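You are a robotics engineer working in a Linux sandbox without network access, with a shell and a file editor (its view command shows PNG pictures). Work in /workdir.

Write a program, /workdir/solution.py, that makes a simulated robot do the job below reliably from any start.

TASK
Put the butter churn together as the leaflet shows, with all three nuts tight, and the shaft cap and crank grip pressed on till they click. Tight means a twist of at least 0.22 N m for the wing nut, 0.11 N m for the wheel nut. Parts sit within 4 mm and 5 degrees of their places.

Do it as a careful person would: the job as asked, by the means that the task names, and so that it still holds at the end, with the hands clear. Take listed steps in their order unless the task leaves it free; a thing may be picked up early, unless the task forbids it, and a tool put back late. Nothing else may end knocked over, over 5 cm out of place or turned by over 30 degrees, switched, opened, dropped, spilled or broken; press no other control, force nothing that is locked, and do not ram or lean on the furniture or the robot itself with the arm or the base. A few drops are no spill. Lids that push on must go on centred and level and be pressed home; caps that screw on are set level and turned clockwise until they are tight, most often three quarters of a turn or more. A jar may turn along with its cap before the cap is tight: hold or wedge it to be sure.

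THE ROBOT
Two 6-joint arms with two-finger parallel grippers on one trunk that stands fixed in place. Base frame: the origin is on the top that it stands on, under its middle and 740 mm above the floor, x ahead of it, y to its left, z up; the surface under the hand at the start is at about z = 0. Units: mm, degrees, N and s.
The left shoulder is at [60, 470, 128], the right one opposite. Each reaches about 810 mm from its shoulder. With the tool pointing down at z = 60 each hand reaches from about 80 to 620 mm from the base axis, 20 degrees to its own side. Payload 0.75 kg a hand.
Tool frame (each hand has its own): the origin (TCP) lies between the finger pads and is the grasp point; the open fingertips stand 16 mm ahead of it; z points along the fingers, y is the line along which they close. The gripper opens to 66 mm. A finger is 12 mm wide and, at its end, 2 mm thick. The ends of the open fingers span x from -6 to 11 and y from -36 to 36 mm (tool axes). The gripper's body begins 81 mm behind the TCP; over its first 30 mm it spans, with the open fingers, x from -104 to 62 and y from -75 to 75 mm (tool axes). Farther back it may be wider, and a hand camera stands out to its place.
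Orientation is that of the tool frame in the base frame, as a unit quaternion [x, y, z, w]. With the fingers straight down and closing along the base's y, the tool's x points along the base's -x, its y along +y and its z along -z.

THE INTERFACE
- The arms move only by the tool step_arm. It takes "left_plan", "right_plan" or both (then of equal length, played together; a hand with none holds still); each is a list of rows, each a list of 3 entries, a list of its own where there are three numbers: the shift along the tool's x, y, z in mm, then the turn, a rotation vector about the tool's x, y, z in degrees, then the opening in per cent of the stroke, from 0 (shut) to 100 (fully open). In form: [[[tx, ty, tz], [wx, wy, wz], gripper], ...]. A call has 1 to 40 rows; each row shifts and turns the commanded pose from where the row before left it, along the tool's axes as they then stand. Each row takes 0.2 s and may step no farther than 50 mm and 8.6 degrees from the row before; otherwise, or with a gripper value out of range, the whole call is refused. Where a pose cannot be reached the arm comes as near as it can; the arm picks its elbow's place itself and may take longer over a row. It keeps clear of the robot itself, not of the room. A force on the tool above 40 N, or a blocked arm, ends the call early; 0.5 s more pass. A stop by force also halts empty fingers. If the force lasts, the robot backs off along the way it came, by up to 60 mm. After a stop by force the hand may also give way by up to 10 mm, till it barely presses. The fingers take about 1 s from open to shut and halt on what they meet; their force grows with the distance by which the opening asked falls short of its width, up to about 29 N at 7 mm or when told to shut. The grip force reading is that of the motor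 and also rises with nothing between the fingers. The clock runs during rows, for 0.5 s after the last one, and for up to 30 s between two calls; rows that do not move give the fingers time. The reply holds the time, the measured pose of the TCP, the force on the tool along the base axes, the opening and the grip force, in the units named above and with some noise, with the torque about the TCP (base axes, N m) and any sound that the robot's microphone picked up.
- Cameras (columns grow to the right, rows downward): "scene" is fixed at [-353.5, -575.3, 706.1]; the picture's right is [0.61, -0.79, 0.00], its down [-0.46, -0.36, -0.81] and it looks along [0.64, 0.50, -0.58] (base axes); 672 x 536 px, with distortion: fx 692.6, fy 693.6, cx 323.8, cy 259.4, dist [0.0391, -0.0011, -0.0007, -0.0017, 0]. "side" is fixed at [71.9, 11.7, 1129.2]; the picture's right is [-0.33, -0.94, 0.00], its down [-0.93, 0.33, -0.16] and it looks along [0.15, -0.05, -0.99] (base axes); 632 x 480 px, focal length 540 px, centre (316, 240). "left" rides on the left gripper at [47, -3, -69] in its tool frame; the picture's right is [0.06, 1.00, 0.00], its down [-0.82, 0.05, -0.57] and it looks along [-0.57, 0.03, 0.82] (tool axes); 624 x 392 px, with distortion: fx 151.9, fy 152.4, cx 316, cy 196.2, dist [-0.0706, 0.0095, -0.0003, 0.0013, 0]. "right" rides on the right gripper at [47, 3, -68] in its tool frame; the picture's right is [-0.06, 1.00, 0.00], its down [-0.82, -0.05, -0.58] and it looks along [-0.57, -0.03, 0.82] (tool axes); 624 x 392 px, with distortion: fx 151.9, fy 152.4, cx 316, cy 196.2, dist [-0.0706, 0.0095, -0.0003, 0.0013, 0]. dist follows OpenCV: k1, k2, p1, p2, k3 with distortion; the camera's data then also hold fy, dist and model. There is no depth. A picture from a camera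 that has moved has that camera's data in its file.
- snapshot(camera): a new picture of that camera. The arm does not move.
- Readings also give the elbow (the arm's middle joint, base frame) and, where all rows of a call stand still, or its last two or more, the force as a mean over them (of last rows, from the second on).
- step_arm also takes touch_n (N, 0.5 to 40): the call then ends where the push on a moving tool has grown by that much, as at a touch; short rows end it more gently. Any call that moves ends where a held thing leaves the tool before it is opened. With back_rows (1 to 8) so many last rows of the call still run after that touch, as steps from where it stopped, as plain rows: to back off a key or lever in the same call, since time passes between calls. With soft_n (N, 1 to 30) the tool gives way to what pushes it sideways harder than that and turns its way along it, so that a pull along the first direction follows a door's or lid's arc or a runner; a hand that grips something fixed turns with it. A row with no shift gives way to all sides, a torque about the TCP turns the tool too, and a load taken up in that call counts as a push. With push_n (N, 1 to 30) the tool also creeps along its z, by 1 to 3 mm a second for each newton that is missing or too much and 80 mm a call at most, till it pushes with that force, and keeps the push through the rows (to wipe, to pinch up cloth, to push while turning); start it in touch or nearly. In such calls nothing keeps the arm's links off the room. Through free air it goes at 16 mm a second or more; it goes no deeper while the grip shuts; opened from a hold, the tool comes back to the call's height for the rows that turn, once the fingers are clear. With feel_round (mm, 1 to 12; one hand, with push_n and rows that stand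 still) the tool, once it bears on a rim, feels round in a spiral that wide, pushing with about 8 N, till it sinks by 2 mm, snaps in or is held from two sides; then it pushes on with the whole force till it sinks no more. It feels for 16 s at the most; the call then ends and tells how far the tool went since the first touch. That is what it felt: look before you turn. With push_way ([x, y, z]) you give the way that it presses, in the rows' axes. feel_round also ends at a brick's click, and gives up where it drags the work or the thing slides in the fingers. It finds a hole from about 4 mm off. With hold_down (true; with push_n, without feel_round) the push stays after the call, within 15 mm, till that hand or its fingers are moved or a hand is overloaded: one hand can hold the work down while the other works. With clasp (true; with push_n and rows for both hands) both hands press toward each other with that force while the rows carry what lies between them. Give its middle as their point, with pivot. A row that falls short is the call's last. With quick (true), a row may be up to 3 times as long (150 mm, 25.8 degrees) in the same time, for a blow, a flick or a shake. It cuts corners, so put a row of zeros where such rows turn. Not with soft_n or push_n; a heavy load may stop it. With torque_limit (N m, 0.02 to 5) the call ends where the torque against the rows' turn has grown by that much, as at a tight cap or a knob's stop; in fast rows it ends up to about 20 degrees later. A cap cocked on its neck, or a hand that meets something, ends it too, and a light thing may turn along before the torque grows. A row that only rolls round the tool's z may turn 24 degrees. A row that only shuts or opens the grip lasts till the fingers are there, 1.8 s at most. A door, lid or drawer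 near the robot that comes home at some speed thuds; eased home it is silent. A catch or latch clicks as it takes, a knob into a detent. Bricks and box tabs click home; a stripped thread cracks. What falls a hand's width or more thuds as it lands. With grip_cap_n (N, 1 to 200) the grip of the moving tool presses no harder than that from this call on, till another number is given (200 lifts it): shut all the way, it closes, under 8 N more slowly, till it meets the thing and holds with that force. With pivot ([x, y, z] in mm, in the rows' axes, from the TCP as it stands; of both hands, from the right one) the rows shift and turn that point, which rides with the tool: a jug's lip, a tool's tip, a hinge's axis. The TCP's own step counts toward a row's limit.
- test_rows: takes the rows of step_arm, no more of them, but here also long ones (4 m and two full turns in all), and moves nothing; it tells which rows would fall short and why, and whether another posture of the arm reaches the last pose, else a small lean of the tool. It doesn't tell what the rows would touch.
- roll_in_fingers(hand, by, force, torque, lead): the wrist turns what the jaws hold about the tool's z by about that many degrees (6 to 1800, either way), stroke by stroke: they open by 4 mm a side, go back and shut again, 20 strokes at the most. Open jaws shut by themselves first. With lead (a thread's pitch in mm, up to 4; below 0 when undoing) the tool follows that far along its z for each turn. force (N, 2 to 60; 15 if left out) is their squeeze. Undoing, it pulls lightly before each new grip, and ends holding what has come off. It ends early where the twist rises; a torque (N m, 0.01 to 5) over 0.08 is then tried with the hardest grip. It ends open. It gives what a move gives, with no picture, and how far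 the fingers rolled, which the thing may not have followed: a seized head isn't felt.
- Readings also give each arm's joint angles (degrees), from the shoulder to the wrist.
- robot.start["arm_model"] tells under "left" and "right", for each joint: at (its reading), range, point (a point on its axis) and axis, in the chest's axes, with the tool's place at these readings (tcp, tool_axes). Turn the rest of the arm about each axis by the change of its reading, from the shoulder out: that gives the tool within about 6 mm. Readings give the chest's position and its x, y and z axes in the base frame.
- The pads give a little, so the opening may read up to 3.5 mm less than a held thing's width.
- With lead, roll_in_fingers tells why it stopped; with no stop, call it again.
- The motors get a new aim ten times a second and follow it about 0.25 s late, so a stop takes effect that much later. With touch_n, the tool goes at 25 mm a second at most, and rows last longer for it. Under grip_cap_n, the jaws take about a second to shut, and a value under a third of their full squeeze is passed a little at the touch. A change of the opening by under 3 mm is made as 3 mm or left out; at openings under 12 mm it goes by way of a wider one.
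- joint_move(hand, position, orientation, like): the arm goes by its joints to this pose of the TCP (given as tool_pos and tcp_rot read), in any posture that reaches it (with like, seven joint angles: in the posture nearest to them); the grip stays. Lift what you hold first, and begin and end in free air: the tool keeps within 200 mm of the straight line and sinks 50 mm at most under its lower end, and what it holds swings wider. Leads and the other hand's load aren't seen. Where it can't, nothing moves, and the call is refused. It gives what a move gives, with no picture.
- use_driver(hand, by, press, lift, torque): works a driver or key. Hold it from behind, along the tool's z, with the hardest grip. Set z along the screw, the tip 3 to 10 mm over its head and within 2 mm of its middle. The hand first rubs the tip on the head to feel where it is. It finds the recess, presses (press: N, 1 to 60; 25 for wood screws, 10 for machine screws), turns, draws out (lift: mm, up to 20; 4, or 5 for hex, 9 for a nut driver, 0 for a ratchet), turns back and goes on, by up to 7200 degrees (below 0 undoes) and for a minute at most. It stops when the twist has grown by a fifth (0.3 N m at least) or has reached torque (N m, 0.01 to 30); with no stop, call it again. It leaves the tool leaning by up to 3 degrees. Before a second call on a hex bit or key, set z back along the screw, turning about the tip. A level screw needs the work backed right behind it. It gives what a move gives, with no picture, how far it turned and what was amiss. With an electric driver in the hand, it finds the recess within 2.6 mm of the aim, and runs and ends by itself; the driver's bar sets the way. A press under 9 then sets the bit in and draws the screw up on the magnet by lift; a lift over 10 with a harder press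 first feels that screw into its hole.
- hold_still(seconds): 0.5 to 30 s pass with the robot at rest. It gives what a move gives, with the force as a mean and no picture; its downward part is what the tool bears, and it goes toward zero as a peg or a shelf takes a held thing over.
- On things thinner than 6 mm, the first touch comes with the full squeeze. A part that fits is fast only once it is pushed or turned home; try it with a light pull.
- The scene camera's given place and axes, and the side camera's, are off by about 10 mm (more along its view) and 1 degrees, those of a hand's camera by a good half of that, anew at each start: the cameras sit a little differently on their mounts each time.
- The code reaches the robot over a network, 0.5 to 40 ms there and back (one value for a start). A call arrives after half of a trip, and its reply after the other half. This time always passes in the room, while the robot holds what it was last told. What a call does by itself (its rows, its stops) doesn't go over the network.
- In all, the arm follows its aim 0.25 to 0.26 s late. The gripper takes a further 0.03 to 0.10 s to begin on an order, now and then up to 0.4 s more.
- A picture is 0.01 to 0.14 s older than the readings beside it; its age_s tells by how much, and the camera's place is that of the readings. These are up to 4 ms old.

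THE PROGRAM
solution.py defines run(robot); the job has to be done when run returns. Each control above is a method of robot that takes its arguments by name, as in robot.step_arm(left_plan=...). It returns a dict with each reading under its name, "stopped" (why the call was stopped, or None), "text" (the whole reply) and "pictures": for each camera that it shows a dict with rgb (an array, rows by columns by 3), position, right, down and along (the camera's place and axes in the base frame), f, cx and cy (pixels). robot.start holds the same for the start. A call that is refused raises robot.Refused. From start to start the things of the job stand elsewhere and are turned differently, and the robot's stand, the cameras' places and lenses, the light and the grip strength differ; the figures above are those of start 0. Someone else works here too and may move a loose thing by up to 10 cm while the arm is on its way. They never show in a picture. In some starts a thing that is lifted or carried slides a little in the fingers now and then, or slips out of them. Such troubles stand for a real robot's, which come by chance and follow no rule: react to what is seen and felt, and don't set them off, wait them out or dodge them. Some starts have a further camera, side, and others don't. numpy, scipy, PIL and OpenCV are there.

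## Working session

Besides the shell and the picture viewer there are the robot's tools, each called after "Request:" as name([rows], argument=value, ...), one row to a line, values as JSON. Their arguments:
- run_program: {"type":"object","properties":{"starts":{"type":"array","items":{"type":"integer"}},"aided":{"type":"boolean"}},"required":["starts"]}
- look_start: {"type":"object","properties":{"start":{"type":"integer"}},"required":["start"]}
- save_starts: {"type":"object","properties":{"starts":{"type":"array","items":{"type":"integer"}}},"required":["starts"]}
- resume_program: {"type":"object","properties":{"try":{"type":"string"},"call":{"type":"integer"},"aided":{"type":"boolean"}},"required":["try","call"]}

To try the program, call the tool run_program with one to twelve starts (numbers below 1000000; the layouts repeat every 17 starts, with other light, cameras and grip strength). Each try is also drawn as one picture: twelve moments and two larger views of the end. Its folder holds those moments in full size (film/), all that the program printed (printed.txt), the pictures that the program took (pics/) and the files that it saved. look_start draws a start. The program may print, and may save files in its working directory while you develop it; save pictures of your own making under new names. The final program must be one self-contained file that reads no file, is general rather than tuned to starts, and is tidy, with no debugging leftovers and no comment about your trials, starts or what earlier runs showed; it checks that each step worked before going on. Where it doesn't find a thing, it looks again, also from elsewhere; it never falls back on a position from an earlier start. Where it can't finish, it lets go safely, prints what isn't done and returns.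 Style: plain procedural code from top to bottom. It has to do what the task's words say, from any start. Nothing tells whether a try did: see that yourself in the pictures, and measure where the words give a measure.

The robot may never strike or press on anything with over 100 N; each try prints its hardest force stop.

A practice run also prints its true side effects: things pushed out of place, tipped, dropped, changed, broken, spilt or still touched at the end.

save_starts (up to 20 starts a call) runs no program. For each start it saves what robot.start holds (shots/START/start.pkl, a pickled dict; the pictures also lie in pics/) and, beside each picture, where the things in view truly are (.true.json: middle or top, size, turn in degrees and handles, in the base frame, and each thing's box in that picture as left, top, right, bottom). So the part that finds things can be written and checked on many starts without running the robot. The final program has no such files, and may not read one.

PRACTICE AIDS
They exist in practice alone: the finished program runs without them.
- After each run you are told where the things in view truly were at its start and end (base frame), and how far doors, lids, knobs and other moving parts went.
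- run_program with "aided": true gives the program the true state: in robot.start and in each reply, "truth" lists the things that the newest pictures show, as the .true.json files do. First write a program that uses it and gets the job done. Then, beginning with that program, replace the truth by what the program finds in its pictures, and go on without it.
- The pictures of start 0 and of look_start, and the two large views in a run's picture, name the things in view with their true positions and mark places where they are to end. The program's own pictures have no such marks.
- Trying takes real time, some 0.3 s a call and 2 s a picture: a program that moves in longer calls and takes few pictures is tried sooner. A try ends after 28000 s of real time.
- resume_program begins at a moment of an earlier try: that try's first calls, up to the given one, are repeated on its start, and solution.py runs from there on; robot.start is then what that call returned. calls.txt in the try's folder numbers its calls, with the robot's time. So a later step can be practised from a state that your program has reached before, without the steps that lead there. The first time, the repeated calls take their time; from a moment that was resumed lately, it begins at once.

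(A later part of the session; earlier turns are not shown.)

Request:
run_program(starts=[44,45,47,48,49,51,52,53,54,56,57,58], aided=true)

```text
start 44: the program ran to its end; ended at 2995 s after 1651 calls; force stops 1, the hardest at 42 N; side effects: none; picture: runs/046_start44/film.png
truly, at the start (base frame, mm): churn base middle [301.0, 55.0, 74.0], turned -90.0 degrees; churn jar middle [143.0, 214.0, 56.0], turned -127.0 degrees; churn shaft middle [400.0, 230.0, 83.0], turned -90.0 degrees; churn paddle middle [424.0, 323.0, 15.0], turned -173.0 degrees; churn paddle middle [542.0, 481.0, 15.0], turned -96.0 degrees; seal ring middle [238.0, 464.0, 7.0], turned -114.0 degrees; churn lid middle [181.0, -219.0, 28.0], turned 101.0 degrees; small pinion middle [517.0, -230.0, 8.0], turned 139.0 degrees; spacer bush middle [463.0, -183.0, 6.0], turned 35.0 degrees; crank wheel middle [324.0, -475.0, 14.0], turned -88.0 degrees; cork stopper middle [313.0, -153.0, 13.0], turned 122.0 degrees; wing nut middle [473.0, -93.0, 8.0], turned 156.0 degrees; wing nut middle [396.0, 113.0, 8.0], turned 100.0 degrees; shaft cap middle [465.0, 109.0, 8.0], turned -100.0 degrees; wheel nut middle [452.0, -231.0, 11.0], turned -71.0 degrees; crank grip middle [311.0, 269.0, 10.0], turned 43.0 degrees
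truly, at the end (base frame, mm): churn base middle [285.0, 85.0, 74.0], turned -84.0 degrees; churn jar middle [285.0, 84.0, 66.0], turned -143.0 degrees; churn shaft middle [285.0, 85.0, 96.0], turned -117.0 degrees; churn paddle middle [285.0, 85.0, 92.0], turned 153.0 degrees; churn paddle middle [285.0, 85.0, 62.0], turned 153.0 degrees; seal ring middle [285.0, 85.0, 118.0], turned 139.0 degrees; churn lid middle [290.0, 86.0, 152.0], turned -84.0 degrees; small pinion middle [286.0, 85.0, 159.0], turned 150.0 degrees; crank wheel middle [336.0, 91.0, 165.0], turned 104.0 degrees; cork stopper middle [254.0, 82.0, 140.0], turned 180.0 degrees; wing nut middle [293.0, 14.0, 149.0], turned -77.0 degrees; wing nut middle [277.0, 157.0, 149.0], turned 13.0 degrees; shaft cap middle [286.0, 86.0, 175.0], turned -85.0 degrees; wheel nut middle [302.0, 107.0, 172.0], turned -162.0 degrees; crank grip middle [263.0, 333.0, 9.0], turned 39.0 degrees; leaflet middle [609.0, 60.0, 133.0], turned -90.0 degrees
Trying again: the wheel nut is not on its thread
Trying again: the wheel nut cannot be made out
Trying again: the wheel nut cannot be taken
Trying again: the wheel nut cannot be taken
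Trying again: the wheel nut is not where it was
Trying again: the wheel nut cannot be taken
Trying again: the wheel nut is not where it was
Trying again: the wheel nut is not where it was
Trying again: the wheel nut cannot be taken
Trying again: the wheel nut cannot be taken
Trying again: the wheel nut cannot be taken
FAILED 16 the wheel nut Trouble('the wheel nut cannot be taken')

start 45: the program ran to its end; ended at 3202 s after 1842 calls; force stops 0; side effects: none; picture: runs/046_start45/film.png
truly, at the start (base frame, mm): churn base middle [410.0, 31.0, 74.0], turned -34.0 degrees; churn jar middle [177.0, 107.0, 56.0], turned -80.0 degrees; churn shaft middle [450.0, 180.0, 83.0], turned -90.0 degrees; churn paddle middle [489.0, 402.0, 15.0], turned -82.0 degrees; churn paddle middle [398.0, 274.0, 15.0], turned 169.0 degrees; seal ring middle [215.0, 397.0, 7.0], turned 111.0 degrees; churn lid middle [402.0, -261.0, 28.0], turned -77.0 degrees; small pinion middle [271.0, -158.0, 8.0], turned -90.0 degrees; spacer bush middle [539.0, -443.0, 6.0], turned 167.0 degrees; crank wheel middle [569.0, -306.0, 14.0], turned -41.0 degrees; cork stopper middle [317.0, 236.0, 13.0], turned -98.0 degrees; wing nut middle [129.0, -219.0, 8.0], turned -56.0 degrees; wing nut middle [663.0, -372.0, 8.0], turned 134.0 degrees; shaft cap middle [522.0, 265.0, 8.0], turned 173.0 degrees; wheel nut middle [502.0, -132.0, 11.0], turned 107.0 degrees; crank grip middle [172.0, -101.0, 10.0], turned -97.0 degrees
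truly, at the end (base frame, mm): churn base middle [327.0, 130.0, 74.0], turned -42.0 degrees; churn jar middle [326.0, 128.0, 66.0], turned -61.0 degrees; churn paddle middle [326.0, 129.0, 92.0], turned -129.0 degrees; churn paddle middle [326.0, 129.0, 62.0], turned 141.0 degrees; seal ring middle [327.0, 128.0, 118.0], turned 150.0 degrees; churn lid middle [328.0, 132.0, 152.0], turned -42.0 degrees; small pinion middle [326.0, 129.0, 159.0], turned -129.0 degrees; crank wheel middle [361.0, 167.0, 165.0], turned 145.0 degrees; cork stopper middle [304.0, 105.0, 140.0], turned -174.0 degrees; wing nut middle [381.0, 82.0, 149.0], turned -75.0 degrees; wing nut middle [273.0, 178.0, 149.0], turned -170.0 degrees; shaft cap middle [326.0, 129.0, 175.0], turned 120.0 degrees; wheel nut middle [360.0, 168.0, 183.0], turned -47.0 degrees; crank grip middle [337.0, 184.0, 188.0], turned 56.0 degrees; poaching cup middle [390.0, 835.0, 24.0], turned -10.0 degrees
Trying again: the shaft has slipped out of the fingers
Trying again: the lid is not where it was
Trying again: the wing nut cannot be taken
DONE clock 3202 cpu 166 real 2108

start 47: the program ran to its end; ended at 1712 s after 899 calls; force stops 3, the hardest at 50 N; side effects: none; picture: runs/046_start47/film.png
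truly, at the start (base frame, mm): churn base middle [262.0, 86.0, 74.0], turned -108.0 degrees; churn jar middle [123.0, 294.0, 56.0], turned 60.0 degrees; churn shaft middle [350.0, 230.0, 83.0], turned -90.0 degrees; churn paddle middle [455.0, 370.0, 15.0], turned 50.0 degrees; churn paddle middle [441.0, 535.0, 15.0], turned 35.0 degrees; seal ring middle [255.0, 452.0, 7.0], turned 18.0 degrees; churn lid middle [155.0, -157.0, 28.0], turned 84.0 degrees; small pinion middle [281.0, -101.0, 8.0], turned 41.0 degrees; spacer bush middle [260.0, -192.0, 6.0], turned -12.0 degrees; crank wheel middle [303.0, -359.0, 14.0], turned -14.0 degrees; cork stopper middle [385.0, -231.0, 13.0], turned 122.0 degrees; wing nut middle [352.0, -149.0, 8.0], turned -160.0 degrees; wing nut middle [455.0, -319.0, 8.0], turned -13.0 degrees; shaft cap middle [221.0, 306.0, 8.0], turned -172.0 degrees; wheel nut middle [457.0, -225.0, 11.0], turned 88.0 degrees; crank grip middle [322.0, 305.0, 10.0], turned -149.0 degrees
truly, at the end (base frame, mm): churn base middle [232.0, 76.0, 74.0], turned -90.0 degrees; churn jar middle [231.0, 75.0, 66.0], turned 94.0 degrees; churn shaft middle [232.0, 75.0, 96.0], turned -99.0 degrees; churn paddle middle [231.0, 75.0, 62.0], turned -99.0 degrees; churn paddle middle [231.0, 75.0, 92.0], turned -9.0 degrees; seal ring middle [231.0, 75.0, 119.0], turned -54.0 degrees; churn lid middle [236.0, 76.0, 153.0], turned -91.0 degrees; small pinion middle [281.0, -101.0, 8.0], turned 41.0 degrees; spacer bush middle [260.0, -192.0, 6.0], turned -12.0 degrees; crank wheel middle [303.0, -359.0, 14.0], turned -14.0 degrees; cork stopper middle [385.0, -231.0, 13.0], turned 122.0 degrees; wing nut middle [232.0, 148.0, 149.0], turned 41.0 degrees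; wing nut middle [232.0, 4.0, 151.0], turned -178.0 degrees; shaft cap middle [221.0, 306.0, 8.0], turned -172.0 degrees; wheel nut middle [457.0, -225.0, 11.0], turned 88.0 degrees; crank grip middle [321.0, 306.0, 10.0], turned 145.0 degrees
Trying again: the paddle is not where it was
Trying again: the wing nut is not on its thread
Trying again: the churn is not where it was
Trying again: the churn is not where it was
Trying again: the churn is not where it was
Trying again: the churn is not where it was
Trying again: the churn is not where it was
Trying again: the churn is not where it was
Trying again: the churn is not where it was
Trying again: the churn is not where it was
Trying again: the churn is not where it was
Trying again: the churn is not where it was
FAILED 9 the wing nut Trouble('the churn is not where it was')

start 48: the program ran to its end; ended at 3105 s after 1712 calls; force stops 0; side effects: none; picture: runs/046_start48/film.png
truly, at the start (base frame, mm): churn base middle [388.0, -123.0, 74.0], turned 77.0 degrees; churn jar middle [184.0, 31.0, 56.0], turned 101.0 degrees; churn shaft middle [450.0, 180.0, 83.0], turned -90.0 degrees; churn paddle middle [451.0, 314.0, 15.0], turned -127.0 degrees; churn paddle middle [406.0, 477.0, 15.0], turned -60.0 degrees; seal ring middle [288.0, 324.0, 7.0], turned -88.0 degrees; churn lid middle [170.0, -140.0, 28.0], turned 87.0 degrees; small pinion middle [404.0, -283.0, 8.0], turned -175.0 degrees; spacer bush middle [551.0, -458.0, 6.0], turned 71.0 degrees; crank wheel middle [267.0, -315.0, 14.0], turned 139.0 degrees; cork stopper middle [523.0, -143.0, 13.0], turned -77.0 degrees; wing nut middle [604.0, -293.0, 8.0], turned 164.0 degrees; wing nut middle [521.0, -238.0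, 8.0], turned -126.0 degrees; shaft cap middle [376.0, 160.0, 8.0], turned -24.0 degrees; wheel nut middle [379.0, -363.0, 11.0], turned -147.0 degrees; crank grip middle [238.0, 145.0, 10.0], turned 58.0 degrees
truly, at the end (base frame, mm): churn base middle [298.0, 107.0, 74.0], turned 124.0 degrees; churn jar middle [298.0, 107.0, 66.0], turned 120.0 degrees; churn shaft middle [298.0, 107.0, 96.0], turned -113.0 degrees; churn paddle middle [297.0, 106.0, 92.0], turned -113.0 degrees; churn paddle middle [297.0, 106.0, 62.0], turned -113.0 degrees; churn lid middle [301.0, 108.0, 152.0], turned -56.0 degrees; small pinion middle [297.0, 107.0, 159.0], turned -108.0 degrees; crank wheel middle [340.0, 134.0, 165.0], turned -29.0 degrees; cork stopper middle [270.0, 88.0, 140.0], turned -55.0 degrees; wing nut middle [259.0, 167.0, 149.0], turned -165.0 degrees; wing nut middle [338.0, 47.0, 149.0], turned -96.0 degrees; shaft cap middle [297.0, 106.0, 175.0], turned 58.0 degrees; wheel nut middle [341.0, 134.0, 183.0], turned 132.0 degrees; crank grip middle [334.0, 76.0, 148.0], turned -91.0 degrees
Trying again: the grip does not sit in its place
Trying again: the grip does not sit in its place
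Trying again: the grip does not sit in its place
Trying again: the grip cannot be taken
Trying again: the grip cannot be taken
Trying again: the grip cannot be taken
Trying again: the grip cannot be taken
Trying again: the grip cannot be taken
Trying again: the grip cannot be taken
Trying again: the grip cannot be taken
Trying again: the grip cannot be taken
FAILED 17 the grip Trouble('the grip cannot be taken')

start 49: the program ran to its end; ended at 2726 s after 1457 calls; force stops 0; side effects: none; picture: runs/046_start49/film.png
truly, at the start (base frame, mm): churn base middle [221.0, 96.0, 74.0], turned -166.0 degrees; churn jar middle [137.0, 269.0, 56.0], turned -97.0 degrees; churn shaft middle [400.0, 230.0, 83.0], turned -90.0 degrees; churn paddle middle [544.0, 348.0, 15.0], turned -6.0 degrees; churn paddle middle [445.0, 492.0, 15.0], turned 159.0 degrees; seal ring middle [283.0, 311.0, 7.0], turned -161.0 degrees; churn lid middle [331.0, -162.0, 28.0], turned -3.0 degrees; small pinion middle [376.0, -54.0, 8.0], turned -73.0 degrees; spacer bush middle [444.0, -55.0, 6.0], turned 55.0 degrees; crank wheel middle [364.0, -345.0, 14.0], turned -15.0 degrees; cork stopper middle [444.0, 108.0, 13.0], turned -171.0 degrees; wing nut middle [539.0, -238.0, 8.0], turned -147.0 degrees; wing nut middle [390.0, 15.0, 8.0], turned -23.0 degrees; shaft cap middle [431.0, 295.0, 8.0], turned 100.0 degrees; wheel nut middle [500.0, -388.0, 11.0], turned -70.0 degrees; crank grip middle [138.0, -236.0, 10.0], turned 47.0 degrees
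truly, at the end (base frame, mm): churn base middle [219.0, 99.0, 74.0], turned -168.0 degrees; churn jar middle [219.0, 100.0, 66.0], turned -84.0 degrees; churn paddle middle [218.0, 100.0, 92.0], turned 146.0 degrees; churn paddle middle [218.0, 100.0, 62.0], turned 56.0 degrees; seal ring middle [218.0, 100.0, 118.0], turned -180.0 degrees; churn lid middle [220.0, 97.0, 152.0], turned -168.0 degrees; small pinion middle [219.0, 100.0, 159.0], turned -133.0 degrees; spacer bush middle [230.0, 51.0, 145.0], turned 95.0 degrees; crank wheel middle [230.0, 50.0, 164.0], turned 26.0 degrees; cork stopper middle [213.0, 133.0, 140.0], turned 159.0 degrees; wing nut middle [290.0, 114.0, 149.0], turned -3.0 degrees; wing nut middle [149.0, 85.0, 149.0], turned 73.0 degrees; shaft cap middle [219.0, 100.0, 175.0], turned 54.0 degrees; wheel nut middle [230.0, 50.0, 183.0], turned -162.0 degrees; crank grip middle [256.0, 63.0, 188.0], turned 35.0 degrees
Trying again: the wing nut has slipped out of the fingers
DONE clock 2726 cpu 122 real 1832

start 51: the program ran to its end; ended at 2818 s after 1566 calls; force stops 0; side effects: none; picture: runs/046_start51/film.png
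truly, at the start (base frame, mm): churn base middle [366.0, 4.0, 74.0], turned -93.0 degrees; churn jar middle [366.0, 247.0, 56.0], turned -88.0 degrees; churn shaft middle [450.0, 180.0, 83.0], turned -90.0 degrees; churn paddle middle [484.0, 286.0, 15.0], turned -94.0 degrees; churn paddle middle [241.0, 400.0, 15.0], turned 36.0 degrees; seal ring middle [211.0, 155.0, 7.0], turned 3.0 degrees; churn lid middle [405.0, -249.0, 28.0], turned -103.0 degrees; small pinion middle [362.0, -447.0, 8.0], turned 126.0 degrees; spacer bush middle [532.0, -290.0, 6.0], turned 29.0 degrees; crank wheel middle [112.0, -107.0, 14.0], turned -29.0 degrees; cork stopper middle [478.0, 54.0, 13.0], turned -3.0 degrees; wing nut middle [475.0, 111.0, 8.0], turned 164.0 degrees; wing nut middle [178.0, -346.0, 8.0], turned 129.0 degrees; shaft cap middle [256.0, -29.0, 8.0], turned -74.0 degrees; wheel nut middle [349.0, -382.0, 11.0], turned 96.0 degrees; crank grip middle [409.0, 146.0, 10.0], turned -95.0 degrees
truly, at the end (base frame, mm): churn base middle [336.0, 132.0, 74.0], turned -63.0 degrees; churn jar middle [337.0, 133.0, 66.0], turned -115.0 degrees; churn paddle middle [336.0, 132.0, 92.0], turned -115.0 degrees; churn paddle middle [336.0, 132.0, 62.0], turned -25.0 degrees; seal ring middle [337.0, 134.0, 118.0], turned 26.0 degrees; churn lid middle [340.0, 135.0, 152.0], turned -64.0 degrees; small pinion middle [337.0, 132.0, 159.0], turned -25.0 degrees; crank wheel middle [382.0, 155.0, 164.0], turned -54.0 degrees; cork stopper middle [307.0, 118.0, 140.0], turned 63.0 degrees; wing nut middle [369.0, 68.0, 149.0], turned 110.0 degrees; wing nut middle [304.0, 197.0, 149.0], turned -121.0 degrees; shaft cap middle [336.0, 133.0, 175.0], turned -70.0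 degrees; wheel nut middle [382.0, 156.0, 183.0], turned -1.0 degrees; crank grip middle [411.0, 186.0, 10.0], turned 138.0 degrees; leaflet middle [653.0, 21.0, 133.0], turned -90.0 degrees
Trying again: the lid does not sit in its place
Trying again: the lid does not sit in its place
Trying again: the lid has to be put on anew
Trying again: the fingers have not got hold of the wing nut
Trying again: the churn is not where it was
Trying again: the churn is not where it was
Trying again: the churn is not where it was
Trying again: the churn is not where it was
Trying again: the churn is not where it was
Trying again: the churn is not where it was
Trying again: the churn is not where it was
Trying again: the churn is not where it was
Trying again: the churn is not where it was
Trying again: the churn is not where it was
Trying again: the churn is not where it was
FAILED 16 the wheel nut Trouble('the churn is not where it was')

start 52: the program ran to its end; ended at 3056 s after 1774 calls; force stops 0; side effects: none; picture: runs/046_start52/film.png
truly, at the start (base frame, mm): churn base middle [322.0, 83.0, 74.0], turned -91.0 degrees; churn jar middle [165.0, 25.0, 56.0], turned 11.0 degrees; churn shaft middle [400.0, 230.0, 83.0], turned -90.0 degrees; churn paddle middle [415.0, 350.0, 15.0], turned -83.0 degrees; churn paddle middle [120.0, 182.0, 15.0], turned 112.0 degrees; seal ring middle [329.0, 479.0, 7.0], turned -18.0 degrees; churn lid middle [215.0, -184.0, 28.0], turned -121.0 degrees; small pinion middle [454.0, 59.0, 8.0], turned 6.0 degrees; spacer bush middle [322.0, -406.0, 6.0], turned -164.0 degrees; crank wheel middle [392.0, -261.0, 14.0], turned -150.0 degrees; cork stopper middle [319.0, 228.0, 13.0], turned 67.0 degrees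; wing nut middle [408.0, -129.0, 8.0], turned 61.0 degrees; wing nut middle [503.0, -363.0, 8.0], turned -71.0 degrees; shaft cap middle [437.0, 121.0, 8.0], turned 0.0 degrees; wheel nut middle [490.0, -255.0, 11.0], turned 15.0 degrees; crank grip middle [419.0, -55.0, 10.0], turned 168.0 degrees
truly, at the end (base frame, mm): churn base middle [333.0, 80.0, 74.0], turned -84.0 degrees; churn jar middle [334.0, 79.0, 66.0], turned 19.0 degrees; churn shaft middle [333.0, 80.0, 96.0], turned -97.0 degrees; churn paddle middle [333.0, 79.0, 62.0], turned -97.0 degrees; churn paddle middle [332.0, 79.0, 92.0], turned 173.0 degrees; seal ring middle [333.0, 78.0, 118.0], turned -60.0 degrees; churn lid middle [336.0, 80.0, 152.0], turned -84.0 degrees; small pinion middle [198.0, 256.0, 8.0], turned 59.0 degrees; spacer bush middle [322.0, -406.0, 6.0], turned -164.0 degrees; crank wheel middle [392.0, -261.0, 14.0], turned -150.0 degrees; cork stopper middle [319.0, 228.0, 13.0], turned 67.0 degrees; wing nut middle [217.0, -57.0, 10.0], turned -161.0 degrees; wing nut middle [503.0, -363.0, 8.0], turned -71.0 degrees; shaft cap middle [344.0, 346.0, 8.0], turned 130.0 degrees; wheel nut middle [490.0, -255.0, 11.0], turned 15.0 degrees; crank grip middle [282.0, 304.0, 9.0], turned 72.0 degrees
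Trying again: the lid has slid in the fingers
Trying again: the fingers do not get round the lid
Trying again: the wing nut has slid in the fingers
Trying again: the wing nut cannot be taken
Trying again: the wing nut cannot be taken
Trying again: the wing nut cannot be taken
Trying again: the wing nut cannot be taken
Trying again: the wing nut has slipped out of the fingers
Trying again: the wing nut cannot be taken
Trying again: the wing nut is not where it was
Trying again: the fingers do not get round the wing nut
Trying again: the wing nut is not where it was
Trying again: the wing nut is not where it was
FAILED 8 the wing nut Trouble('the wing nut is not where it was')

start 53: the program ran to its end; ended at 1819 s after 897 calls; force stops 0; side effects: none; picture: runs/046_start53/film.png
truly, at the start (base frame, mm): churn base middle [225.0, -70.0, 74.0], turned -167.0 degrees; churn jar middle [-70.0, -180.0, 56.0], turned -62.0 degrees; churn shaft middle [120.0, 92.0, 83.0], turned -45.0 degrees; churn paddle middle [91.0, 231.0, 15.0], turned 51.0 degrees; churn paddle middle [-38.0, 279.0, 15.0], turned -92.0 degrees; seal ring middle [-180.0, 126.0, 7.0], turned 6.0 degrees; churn lid middle [438.0, -435.0, 28.0], turned 15.0 degrees; small pinion middle [36.0, -258.0, 8.0], turned 24.0 degrees; spacer bush middle [394.0, -252.0, 6.0], turned 136.0 degrees; crank wheel middle [631.0, -143.0, 14.0], turned -21.0 degrees; cork stopper middle [112.0, -263.0, 13.0], turned -159.0 degrees; wing nut middle [272.0, -287.0, 8.0], turned 47.0 degrees; wing nut middle [108.0, -193.0, 8.0], turned 141.0 degrees; shaft cap middle [285.0, -336.0, 8.0], turned 115.0 degrees; wheel nut middle [368.0, -131.0, 11.0], turned -123.0 degrees; crank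 grip middle [320.0, -213.0, 10.0], turned -151.0 degrees
truly, at the end (base frame, mm): churn base middle [225.0, -70.0, 74.0], turned -167.0 degrees; churn jar middle [224.0, -71.0, 66.0], turned -110.0 degrees; churn shaft middle [225.0, -71.0, 96.0], turned -62.0 degrees; churn paddle middle [91.0, 231.0, 15.0], turned 51.0 degrees; churn paddle middle [305.0, -19.0, 36.0], turned -155.0 degrees; seal ring middle [-180.0, 126.0, 7.0], turned 6.0 degrees; churn lid middle [438.0, -435.0, 28.0], turned 15.0 degrees; small pinion middle [36.0, -258.0, 8.0], turned 24.0 degrees; spacer bush middle [394.0, -252.0, 6.0], turned 136.0 degrees; crank wheel middle [631.0, -143.0, 14.0], turned -21.0 degrees; cork stopper middle [112.0, -263.0, 13.0], turned -159.0 degrees; wing nut middle [272.0, -287.0, 8.0], turned 47.0 degrees; wing nut middle [51.0, -185.0, 8.0], turned -64.0 degrees; shaft cap middle [285.0, -336.0, 8.0], turned 115.0 degrees; wheel nut middle [368.0, -131.0, 11.0], turned -123.0 degrees; crank grip middle [320.0, -213.0, 10.0], turned -151.0 degrees
Trying again: the cork is not to be found
Trying again: the paddle does not sit in its place
Trying again: the paddle is not to be found
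FAILED 4 the paddle Missing('the paddle is not to be found')

start 54: the program ran to its end; ended at 5535 s after 3938 calls; force stops 62, the hardest at 54 N; side effects: none; picture: runs/046_start54/film.png
truly, at the start (base frame, mm): churn base middle [345.0, 8.0, 74.0], turned 163.0 degrees; churn jar middle [234.0, 219.0, 56.0], turned 54.0 degrees; churn shaft middle [450.0, 180.0, 83.0], turned -90.0 degrees; churn paddle middle [385.0, 270.0, 15.0], turned -170.0 degrees; churn paddle middle [687.0, 360.0, 15.0], turned -118.0 degrees; seal ring middle [446.0, 506.0, 7.0], turned -11.0 degrees; churn lid middle [359.0, -189.0, 28.0], turned -87.0 degrees; small pinion middle [395.0, -498.0, 8.0], turned 93.0 degrees; spacer bush middle [610.0, -447.0, 6.0], turned 155.0 degrees; crank wheel middle [183.0, -215.0, 14.0], turned -62.0 degrees; cork stopper middle [314.0, -309.0, 13.0], turned 13.0 degrees; wing nut middle [292.0, -364.0, 8.0], turned 102.0 degrees; wing nut middle [638.0, -345.0, 8.0], turned 174.0 degrees; shaft cap middle [494.0, 277.0, 8.0], turned -179.0 degrees; wheel nut middle [448.0, -333.0, 11.0], turned 69.0 degrees; crank grip middle [145.0, -26.0, 10.0], turned -14.0 degrees
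truly, at the end (base frame, mm): churn base middle [283.0, 104.0, 74.0], turned 148.0 degrees; churn jar middle [283.0, 102.0, 66.0], turned 81.0 degrees; churn shaft middle [283.0, 102.0, 96.0], turned -86.0 degrees; churn paddle middle [282.0, 102.0, 92.0], turned -176.0 degrees; churn paddle middle [282.0, 103.0, 62.0], turned 93.0 degrees; seal ring middle [282.0, 102.0, 118.0], turned -77.0 degrees; churn lid middle [285.0, 106.0, 152.0], turned -32.0 degrees; small pinion middle [282.0, 103.0, 159.0], turned 101.0 degrees; crank wheel middle [309.0, 146.0, 165.0], turned -41.0 degrees; cork stopper middle [265.0, 74.0, 140.0], turned 39.0 degrees; wing nut middle [344.0, 66.0, 149.0], turned -76.0 degrees; wing nut middle [222.0, 142.0, 149.0], turned -151.0 degrees; shaft cap middle [282.0, 102.0, 175.0], turned 165.0 degrees; wheel nut middle [310.0, 146.0, 183.0], turned 35.0 degrees; crank grip middle [76.0, 246.0, 9.0], turned -8.0 degrees
Trying again: the lid is not where it was
Trying again: the wing nut has slid in the fingers
Trying again: the fingers have not got hold of the wing nut
Trying again: the grip cannot be taken
Trying again: the grip cannot be taken
Trying again: the grip cannot be taken
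Trying again: the grip cannot be taken
Trying again: the grip cannot be taken
Trying again: the grip cannot be taken
Trying again: the grip cannot be taken
Trying again: the grip cannot be taken
Trying again: the grip cannot be taken
Trying again: the grip cannot be taken
Trying again: the grip cannot be taken
FAILED 17 the grip Trouble('the grip cannot be taken')

start 56: the program ran to its end; ended at 2936 s after 1507 calls; force stops 0; side effects: none; picture: runs/046_start56/film.png
truly, at the start (base frame, mm): churn base middle [290.0, 0.0, 74.0], turned -81.0 degrees; churn jar middle [99.0, 176.0, 56.0], turned -91.0 degrees; churn shaft middle [350.0, 180.0, 83.0], turned -90.0 degrees; churn paddle middle [301.0, 447.0, 15.0], turned 84.0 degrees; churn paddle middle [543.0, 333.0, 15.0], turned -63.0 degrees; seal ring middle [329.0, 291.0, 7.0], turned 174.0 degrees; churn lid middle [35.0, -187.0, 28.0], turned -101.0 degrees; small pinion middle [312.0, -444.0, 8.0], turned 159.0 degrees; spacer bush middle [377.0, -438.0, 6.0], turned -175.0 degrees; crank wheel middle [308.0, -291.0, 14.0], turned 164.0 degrees; cork stopper middle [418.0, -37.0, 13.0], turned -137.0 degrees; wing nut middle [369.0, -204.0, 8.0], turned -95.0 degrees; wing nut middle [175.0, -162.0, 8.0], turned -156.0 degrees; shaft cap middle [115.0, -50.0, 8.0], turned 108.0 degrees; wheel nut middle [416.0, -173.0, 11.0], turned -54.0 degrees; crank grip middle [175.0, -74.0, 10.0], turned -76.0 degrees
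truly, at the end (base frame, mm): churn base middle [265.0, 88.0, 74.0], turned -65.0 degrees; churn jar middle [266.0, 87.0, 66.0], turned -71.0 degrees; churn paddle middle [265.0, 88.0, 92.0], turned -5.0 degrees; churn paddle middle [266.0, 87.0, 62.0], turned 175.0 degrees; seal ring middle [266.0, 88.0, 118.0], turned 150.0 degrees; churn lid middle [269.0, 89.0, 152.0], turned -65.0 degrees; small pinion middle [265.0, 87.0, 159.0], turned -6.0 degrees; crank wheel middle [312.0, 108.0, 165.0], turned 120.0 degrees; cork stopper middle [235.0, 73.0, 140.0], turned -73.0 degrees; wing nut middle [234.0, 153.0, 149.0], turned 25.0 degrees; wing nut middle [296.0, 22.0, 149.0], turned -72.0 degrees; shaft cap middle [266.0, 87.0, 177.0], turned 148.0 degrees; wheel nut middle [312.0, 109.0, 183.0], turned 122.0 degrees; crank grip middle [298.0, 134.0, 188.0], turned 17.0 degrees; poaching cup middle [290.0, 835.0, 24.0], turned -10.0 degrees
Trying again: the wing nut has slipped out of the fingers
Trying again: the fingers have not got hold of the cap
DONE clock 2936 cpu 131 real 1908

start 57: the program ran to its end; ended at 2911 s after 1527 calls; force stops 2, the hardest at 40 N; side effects: none; picture: runs/046_start57/film.png
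truly, at the start (base frame, mm): churn base middle [280.0, 46.0, 74.0], turned -102.0 degrees; churn jar middle [217.0, 312.0, 56.0], turned -160.0 degrees; churn shaft middle [400.0, 230.0, 83.0], turned -90.0 degrees; churn paddle middle [525.0, 361.0, 15.0], turned 2.0 degrees; churn paddle middle [378.0, 546.0, 15.0], turned -142.0 degrees; seal ring middle [232.0, 497.0, 7.0], turned -160.0 degrees; churn lid middle [304.0, -165.0, 28.0], turned -90.0 degrees; small pinion middle [157.0, -138.0, 8.0], turned -92.0 degrees; spacer bush middle [421.0, -328.0, 6.0], turned -63.0 degrees; crank wheel middle [94.0, -300.0, 14.0], turned 32.0 degrees; cork stopper middle [143.0, 186.0, 13.0], turned 117.0 degrees; wing nut middle [97.0, 69.0, 8.0], turned -164.0 degrees; wing nut middle [340.0, -335.0, 8.0], turned 39.0 degrees; shaft cap middle [444.0, 123.0, 8.0], turned 149.0 degrees; wheel nut middle [547.0, -219.0, 11.0], turned 82.0 degrees; crank grip middle [425.0, -1.0, 10.0], turned -160.0 degrees
truly, at the end (base frame, mm): churn base middle [281.0, 75.0, 74.0], turned -90.0 degrees; churn jar middle [281.0, 74.0, 66.0], turned 158.0 degrees; churn paddle middle [281.0, 75.0, 62.0], turned -99.0 degrees; churn paddle middle [281.0, 75.0, 92.0], turned 170.0 degrees; seal ring middle [281.0, 74.0, 118.0], turned -156.0 degrees; churn lid middle [285.0, 75.0, 152.0], turned -90.0 degrees; small pinion middle [281.0, 76.0, 159.0], turned 2.0 degrees; spacer bush middle [333.0, 75.0, 145.0], turned 2.0 degrees; crank wheel middle [333.0, 75.0, 164.0], turned -76.0 degrees; cork stopper middle [248.0, 76.0, 140.0], turned -147.0 degrees; wing nut middle [282.0, 147.0, 149.0], turned 30.0 degrees; wing nut middle [281.0, 3.0, 149.0], turned 78.0 degrees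; shaft cap middle [281.0, 76.0, 175.0], turned -83.0 degrees; wheel nut middle [333.0, 75.0, 183.0], turned 78.0 degrees; crank grip middle [340.0, 47.0, 188.0], turned 177.0 degrees
Trying again: the fingers do not get round the lid
Trying again: the fingers have not got hold of the cap
Trying again: the cap is not where it was
Trying again: the grip has not clicked
DONE clock 2911 cpu 118 real 1822

start 58: the program ran to its end; ended at 3533 s after 2000 calls; force stops 0; side effects: none; picture: runs/046_start58/film.png
truly, at the start (base frame, mm): churn base middle [425.0, 88.0, 74.0], turned 84.0 degrees; churn jar middle [230.0, 272.0, 56.0], turned 76.0 degrees; churn shaft middle [450.0, 230.0, 83.0], turned -90.0 degrees; churn paddle middle [541.0, 269.0, 15.0], turned -12.0 degrees; churn paddle middle [484.0, 417.0, 15.0], turned 143.0 degrees; seal ring middle [312.0, 461.0, 7.0], turned -87.0 degrees; churn lid middle [353.0, -148.0, 28.0], turned -86.0 degrees; small pinion middle [241.0, -258.0, 8.0], turned -143.0 degrees; spacer bush middle [395.0, -311.0, 6.0], turned 108.0 degrees; crank wheel middle [288.0, -360.0, 14.0], turned -169.0 degrees; cork stopper middle [285.0, 22.0, 13.0], turned -16.0 degrees; wing nut middle [502.0, -81.0, 8.0], turned -168.0 degrees; wing nut middle [463.0, -203.0, 8.0], turned 175.0 degrees; shaft cap middle [306.0, 100.0, 8.0], turned -34.0 degrees; wheel nut middle [542.0, -311.0, 11.0], turned 43.0 degrees; crank grip middle [152.0, -26.0, 10.0], turned -67.0 degrees
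truly, at the end (base frame, mm): churn base middle [347.0, 140.0, 74.0], turned 119.0 degrees; churn jar middle [347.0, 139.0, 66.0], turned 87.0 degrees; churn shaft middle [347.0, 139.0, 96.0], turned -57.0 degrees; churn paddle middle [347.0, 139.0, 62.0], turned -49.0 degrees; churn paddle middle [347.0, 139.0, 92.0], turned 131.0 degrees; seal ring middle [346.0, 138.0, 118.0], turned -121.0 degrees; churn lid middle [350.0, 142.0, 152.0], turned -61.0 degrees; small pinion middle [346.0, 140.0, 159.0], turned 44.0 degrees; spacer bush middle [391.0, 165.0, 145.0], turned -167.0 degrees; crank wheel middle [391.0, 165.0, 165.0], turned -62.0 degrees; cork stopper middle [318.0, 124.0, 140.0], turned 79.0 degrees; wing nut middle [312.0, 203.0, 149.0], turned -143.0 degrees; wing nut middle [383.0, 77.0, 149.0], turned 106.0 degrees; shaft cap middle [346.0, 140.0, 177.0], turned 42.0 degrees; wheel nut middle [391.0, 165.0, 183.0], turned 45.0 degrees; crank grip middle [405.0, 140.0, 188.0], turned 32.0 degrees
Trying again: the paddle is not where it was
Trying again: the fingers have not got hold of the wing nut
Trying again: the wing nut has slid in the fingers
Trying again: the wing nut has slipped out of the fingers
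Trying again: the fingers have not got hold of the wing nut
Trying again: the fingers have not got hold of the wing nut
Trying again: the grip has not clicked
Trying again: the grip does not sit in its place
Trying again: the grip does not sit in its place
Trying again: the grip has to be put on anew
Trying again: the grip has slipped out of the fingers
Trying again: the grip has slid in the fingers
DONE clock 3534 cpu 183 real 2207
```

```bash
cd /workdir; for s in 56 58; do n=$(grep -n "===== 13" runs/046_start$s/notes.txt | cut -d: -f1); awk "NR>=$n" runs/046_start$s/notes.txt | awk '/===== 14/{exit} {print}' | grep "HEARD\|press\|seated\|entered\|down\|TROUBLE\|gauge" | cut -c1-170 | tail -12; echo; done; grep -h HEARD runs/046_start*/notes.txt | sed 's/^[0-9|]* //' | sort | uniq -c
```

```text
1126|255 TROUBLE the fingers have not got hold of the cap
1155|265 gauge [-0.    0.22  0.  ] miss [-0.28 -0.27 -1.8 ] <rel(2,2) z180.0 y142.0 t1>
1165|265 entered [-0.4  -0.63 -5.29] [ 3.6 -6.2  5.5]
1166|265 down [-0.4  -0.63  1.21] [ 1.6 -1.9  1.5]
1168|265 HEARD heard: snap
1176|268 seated? cap home [-0.01  0.15  1.59] 0.64 high [0.09 0.17 1.71] 0.64 tilt 0.3 <rel(1,1) z169.0 y142.0 t0>

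1400|306 gauge [0.13 0.29 0.  ] miss [-0.37  0.51 -0.65] <rel(0,1) z181.0 y-19.0 t0>
1403|306 entered [ 0.45 -0.22 -5.65] [ 6.6 -6.6  4. ]
1406|306 down [-0.23 -0.07  0.75] [-0.2  0.2  0.9]
1408|306 HEARD heard: snap
1416|309 seated? cap home [-0.81 -0.1   1.  ] 0.71 high [-0.83 -0.17  1.05] 0.71 tilt 0.4 <rel(2,2) z169.0 y-19.0 t0>

      1 HEARD heard: pop
     15 HEARD heard: snap
```

```bash
cd /workdir; n=$(grep -n "not on its thread" runs/046_start47/notes.txt | head -1| cut -d: -f1); sed -n "$((n-32)),$((n+4))p" runs/046_start47/notes.txt | cut -c1-190; echo; n=$(grep -n "churn is not" runs/046_start51/notes.txt | head -1| cut -d: -f1); sed -n "$((n-6)),$((n+3))p" runs/046_start51/notes.txt | cut -c1-190
```

```text
689|158 afresh 14.8 -31.8 [ 3.82  1.02 21.52] 0.60 [286.46 154.54 144.97] <rel(-73,-1) z145.0 y158.0 t0; rel(72,0) z141.0 y163.0 t0>
690|158 stroke 480 False 0.16
698|159 afresh 14.8 -30.8 [ 3.68  1.05 21.14] 0.61 [286.35 154.58 144.34] <rel(-73,-1) z145.0 y-23.0 t0; rel(72,0) z141.0 y163.0 t0>
699|159 stroke 660 False 0.1
707|160 afresh 14.8 -29.9 [ 3.75  1.19 21.68] 0.56 [286.51 154.57 143.72] <rel(-73,-1) z144.0 y157.0 t0; rel(72,0) z141.0 y163.0 t0>
708|160 stroke 839 False 0.16
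715|161 afresh 14.8 -30.8 [ 4.22  0.76 20.2 ] 0.59 [286.12 154.66 143.09] <rel(-73,-1) z144.0 y-23.0 t0; rel(72,0) z141.0 y163.0 t0>
716|161 stroke 1018 False 0.13
723|162 afresh 14.8 -30.7 [ 4.57  1.32 21.54] 0.57 [286.46 154.77 142.47] <rel(-73,-1) z143.0 y157.0 t0; rel(72,0) z141.0 y163.0 t0>
724|162 stroke 1198 False 0.1
733|163 afresh 14.8 -29.9 [ 3.03  0.94 20.12] 0.59 [286.38 154.54 141.84] <rel(-73,-1) z142.0 y-23.0 t0; rel(72,0) z141.0 y163.0 t0>
734|163 stroke 1378 False 0.15
743|164 afresh 14.8 -30.0 [ 4.28  1.18 21.46] 0.58 [286.43 154.68 141.21] <rel(-73,-1) z142.0 y157.0 t0; rel(72,0) z141.0 y163.0 t0>
744|164 stroke 1557 False 0.07
752|165 afresh 14.8 -31.0 [ 3.83  1.13 20.05] 0.55 [286.36 154.75 140.59] <rel(-73,-1) z141.0 y-22.0 t0; rel(72,0) z141.0 y163.0 t0>
753|165 stroke 1737 False 0.12
761|166 afresh 14.8 -40.1 [ 3.34  1.21 20.68] 0.54 [286.42 154.91 139.96] <rel(-73,-1) z140.0 y167.0 t0; rel(72,0) z141.0 y163.0 t0>
763|166 stroke 1925 False 0.11
769|167 afresh 14.8 -51.4 [ 3.74  0.89 22.39] 0.55 [286.06 154.88 139.3 ] <rel(-72,-0) z140.0 y-2.0 t0; rel(73,1) z141.0 y164.0 t0>
771|167 stroke 2126 False 0.11
780|168 afresh 14.0 36.9 [ 4.81  0.92 19.42] 0.31 [286.11 154.99 139.01] <rel(-72,-0) z139.0 y-111.0 t0; rel(73,1) z141.0 y164.0 t0>
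781|168 stroke 2238 False 0.1
787|169 afresh 14.0 35.8 [ 3.65  0.85 20.67] 0.33 [285.65 155.44 139.  ] <rel(-72,1) z139.0 y-109.0 t0; rel(72,-1) z141.0 y164.0 t0>
788|169 stroke 2352 False 0.1
794|170 afresh 14.8 -68.9 [ 3.53  0.56 22.15] 0.50 [285.73 155.4  139.  ] <rel(-71,-0) z139.0 y-163.0 t0; rel(72,-1) z141.0 y164.0 t0>
796|170 stroke 2570 False 0.34
797|170    0.34 14.3
798|170    0.37 14.3
799|170    0.43 14.6
808|171 afresh 0.0 -20.3 [  6.4  -22.82  12.66] 0.16 [283.63 154.44 139.  ] <rel(-72,-0) z139.0 y14.0 t0; rel(72,0) z141.0 y173.0 t0>
815|172 afresh 0.0 -17.1 [ 1.47 16.44 21.23] 0.18 [280.33 152.24 139.01] <rel(-73,1) z139.0 y27.0 t0; rel(72,-0) z141.0 y174.0 t0>
821|173 afresh 0.0 -77.1 [ 4.53 -0.43 21.24] 0.06 [279.66 153.72 139.01] <rel(-72,0) z139.0 y35.0 t0; rel(72,-0) z141.0 y-178.0 t0>
825|173 TROUBLE the wing nut is not on its thread
832|176 churn lid 3 [-15.99  -6.02   0.  ] -12.88 0.11
832|176 TROUBLE the churn is not where it was
837|178 STOPPED left stopped in row 25 (left hand): the force on the tool passed its limit at 47 N (the readings are from after the stop); the commanded pose is now the measured one [243.52 
840|179 churn lid 3 [  3.57 -12.28   0.  ] -1.46 0.09

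1479|319 stroke 1915 False 0.11
1485|320 afresh 22.0 -120.9 [ 4.27 -0.05 24.85] 0.65 [382.9  146.45 172.4 ] <rel(-0,52) z173.0 y-123.0 t0>
1487|320 STOPPED left stopped in row 11 (left hand): the torque grew by the amount asked; the commanded pose is now the measured one [379.57 149.42 196.72] [ 2.3 -1.5  2.3]
1487|320 stroke 2153 True -0.25
1488|320    0.36 22.0
1498|323 churn lid 3 [-3.56  5.29  0.  ] -19.03 0.19
1498|323 TROUBLE the churn is not where it was
1504|326 churn lid 3 [-3.61  4.17  0.  ] 24.28 0.24
1504|326 TROUBLE the churn is not where it was
1510|329 churn lid 3 [1.39 0.63 0.  ] 29.77 0.16
```

```bash
cd /workdir; ls src dev runs | head -120; wc -c src/*; cat build.sh; cat dev/m30.py
```

```text
dev:
an1.py
an2.py
an3.py
arm.py
base0.py
cam.py
dims.py
ed.py
kin.py
leaf.py
log.py
m1.py
m10.py
m11.py
m12.py
m13.py
m14.py
m15.py
m16.py
m17.py
m18.py
m19.py
m2.py
m20.py
m21.py
m3.py
m30.py
m31.py
m4.py
m41.py
m42.py
m5.py
m6.py
m7.py
m8.py
m9.py
main_close.py
mon.sh
mont.py
n.sh
off.py
sf.py
sfm.py
slips.sh
t1.py
t10.py
t11.py
t12.py
t13.py
t14.py
t15.py
t16.py
t17.py
t18.py
t19.py
t2.py
t20.py
t21.py
t22.py
t23.py
t24.py
t25.py
t26.py
t27.py
t28.py
t29.py
t3.py
t30.py
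t4.py
t40.py
t41.py
t42.py
t43.py
t44.py
t45.py
t5.py
t50.py
t51.py
t52.py
t6.py
t7.py
t8.py
t9.py
undef.py

runs:
002_start0
003_start0
004_start0
004_start5
004_start7
005_start7
007_start5
007_start9
008_start9
009_start9
010_start9
011_start9
012_start9
013_start9
014_start9
015_start9
016_start9
017_start9
018_start9
019_start9
020_start9
021_start9
022_start9
023_start9
024_start9
025_start9
026_start9
027_start9
028_start9
029_start9
030_start9
031_start9
032_start9
  7879 src/a_core.py
  5552 src/b_calib.py
 12122 src/c_motion.py
 10058 src/d_shapes.py
  9181 src/e_fit.py
  6703 src/f_hands.py
 19258 src/g_handle.py
 10413 src/h_seat.py
  6229 src/i_screw.py
  5586 src/j_survey.py
 15195 src/k_find.py
  7374 src/l_base.py
  9270 src/m_steps.py
124820 total
#!/bin/bash
# ./build.sh            -> final;  ./build.sh dev/main.py [run tag] -> dev build (optionally with an embedded checkpoint)
cd /workdir
if [ -z "$1" ]; then cat src/*.py > solution.py; else
cat src/[a-y]_*.py dev/log.py $1 > solution.py
if [ -n "$2" ]; then python3 - "$2" "$3" >> solution.py <<'P'
import sys,zlib,base64,pickle,glob
f=glob.glob('/workdir/runs/%s*/cp_%s.pkl'%(sys.argv[1],sys.argv[2]))[0]; b=open(f,'rb').read()
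print('\nSTATE=%r'%base64.b64encode(zlib.compress(b)))
print('resume',f.split('/')[-2],'call',pickle.loads(b)[0],file=sys.stderr)
P
else echo "STATE=None" >> solution.py; fi; fi
python3 -c "import ast;ast.parse(open('/workdir/solution.py').read())"
STOP=99
def run(robot):
    first=0
    if STATE: restore(robot); first=world.step
    else: set_up(Spy(robot)); make_parts()
    try:
        for k,(name,*job) in list(enumerate(steps()))[first:STOP]:
            world.step=k
            if k>first: checkpoint('s%d'%k)
            note('=====',k,name,'clock %.0f cpu %.0f'%(world.reply['clock'],_time.process_time()))
            keep_trying(*job)
            if k==0: note([(p.name,p.p,p.found) for p in world.parts])
        world.step=k+1; checkpoint('s%d'%(k+1))
        for arm in world.arms: park(arm)
        print('DONE clock %.0f cpu %.0f real %.0f'%(world.reply['clock'],_time.process_time(),_time.time()-T0))
    except Exception as e:
        note(traceback.format_exc()); print('FAILED',k,name,repr(e)[:200])
    finally: dump()
```

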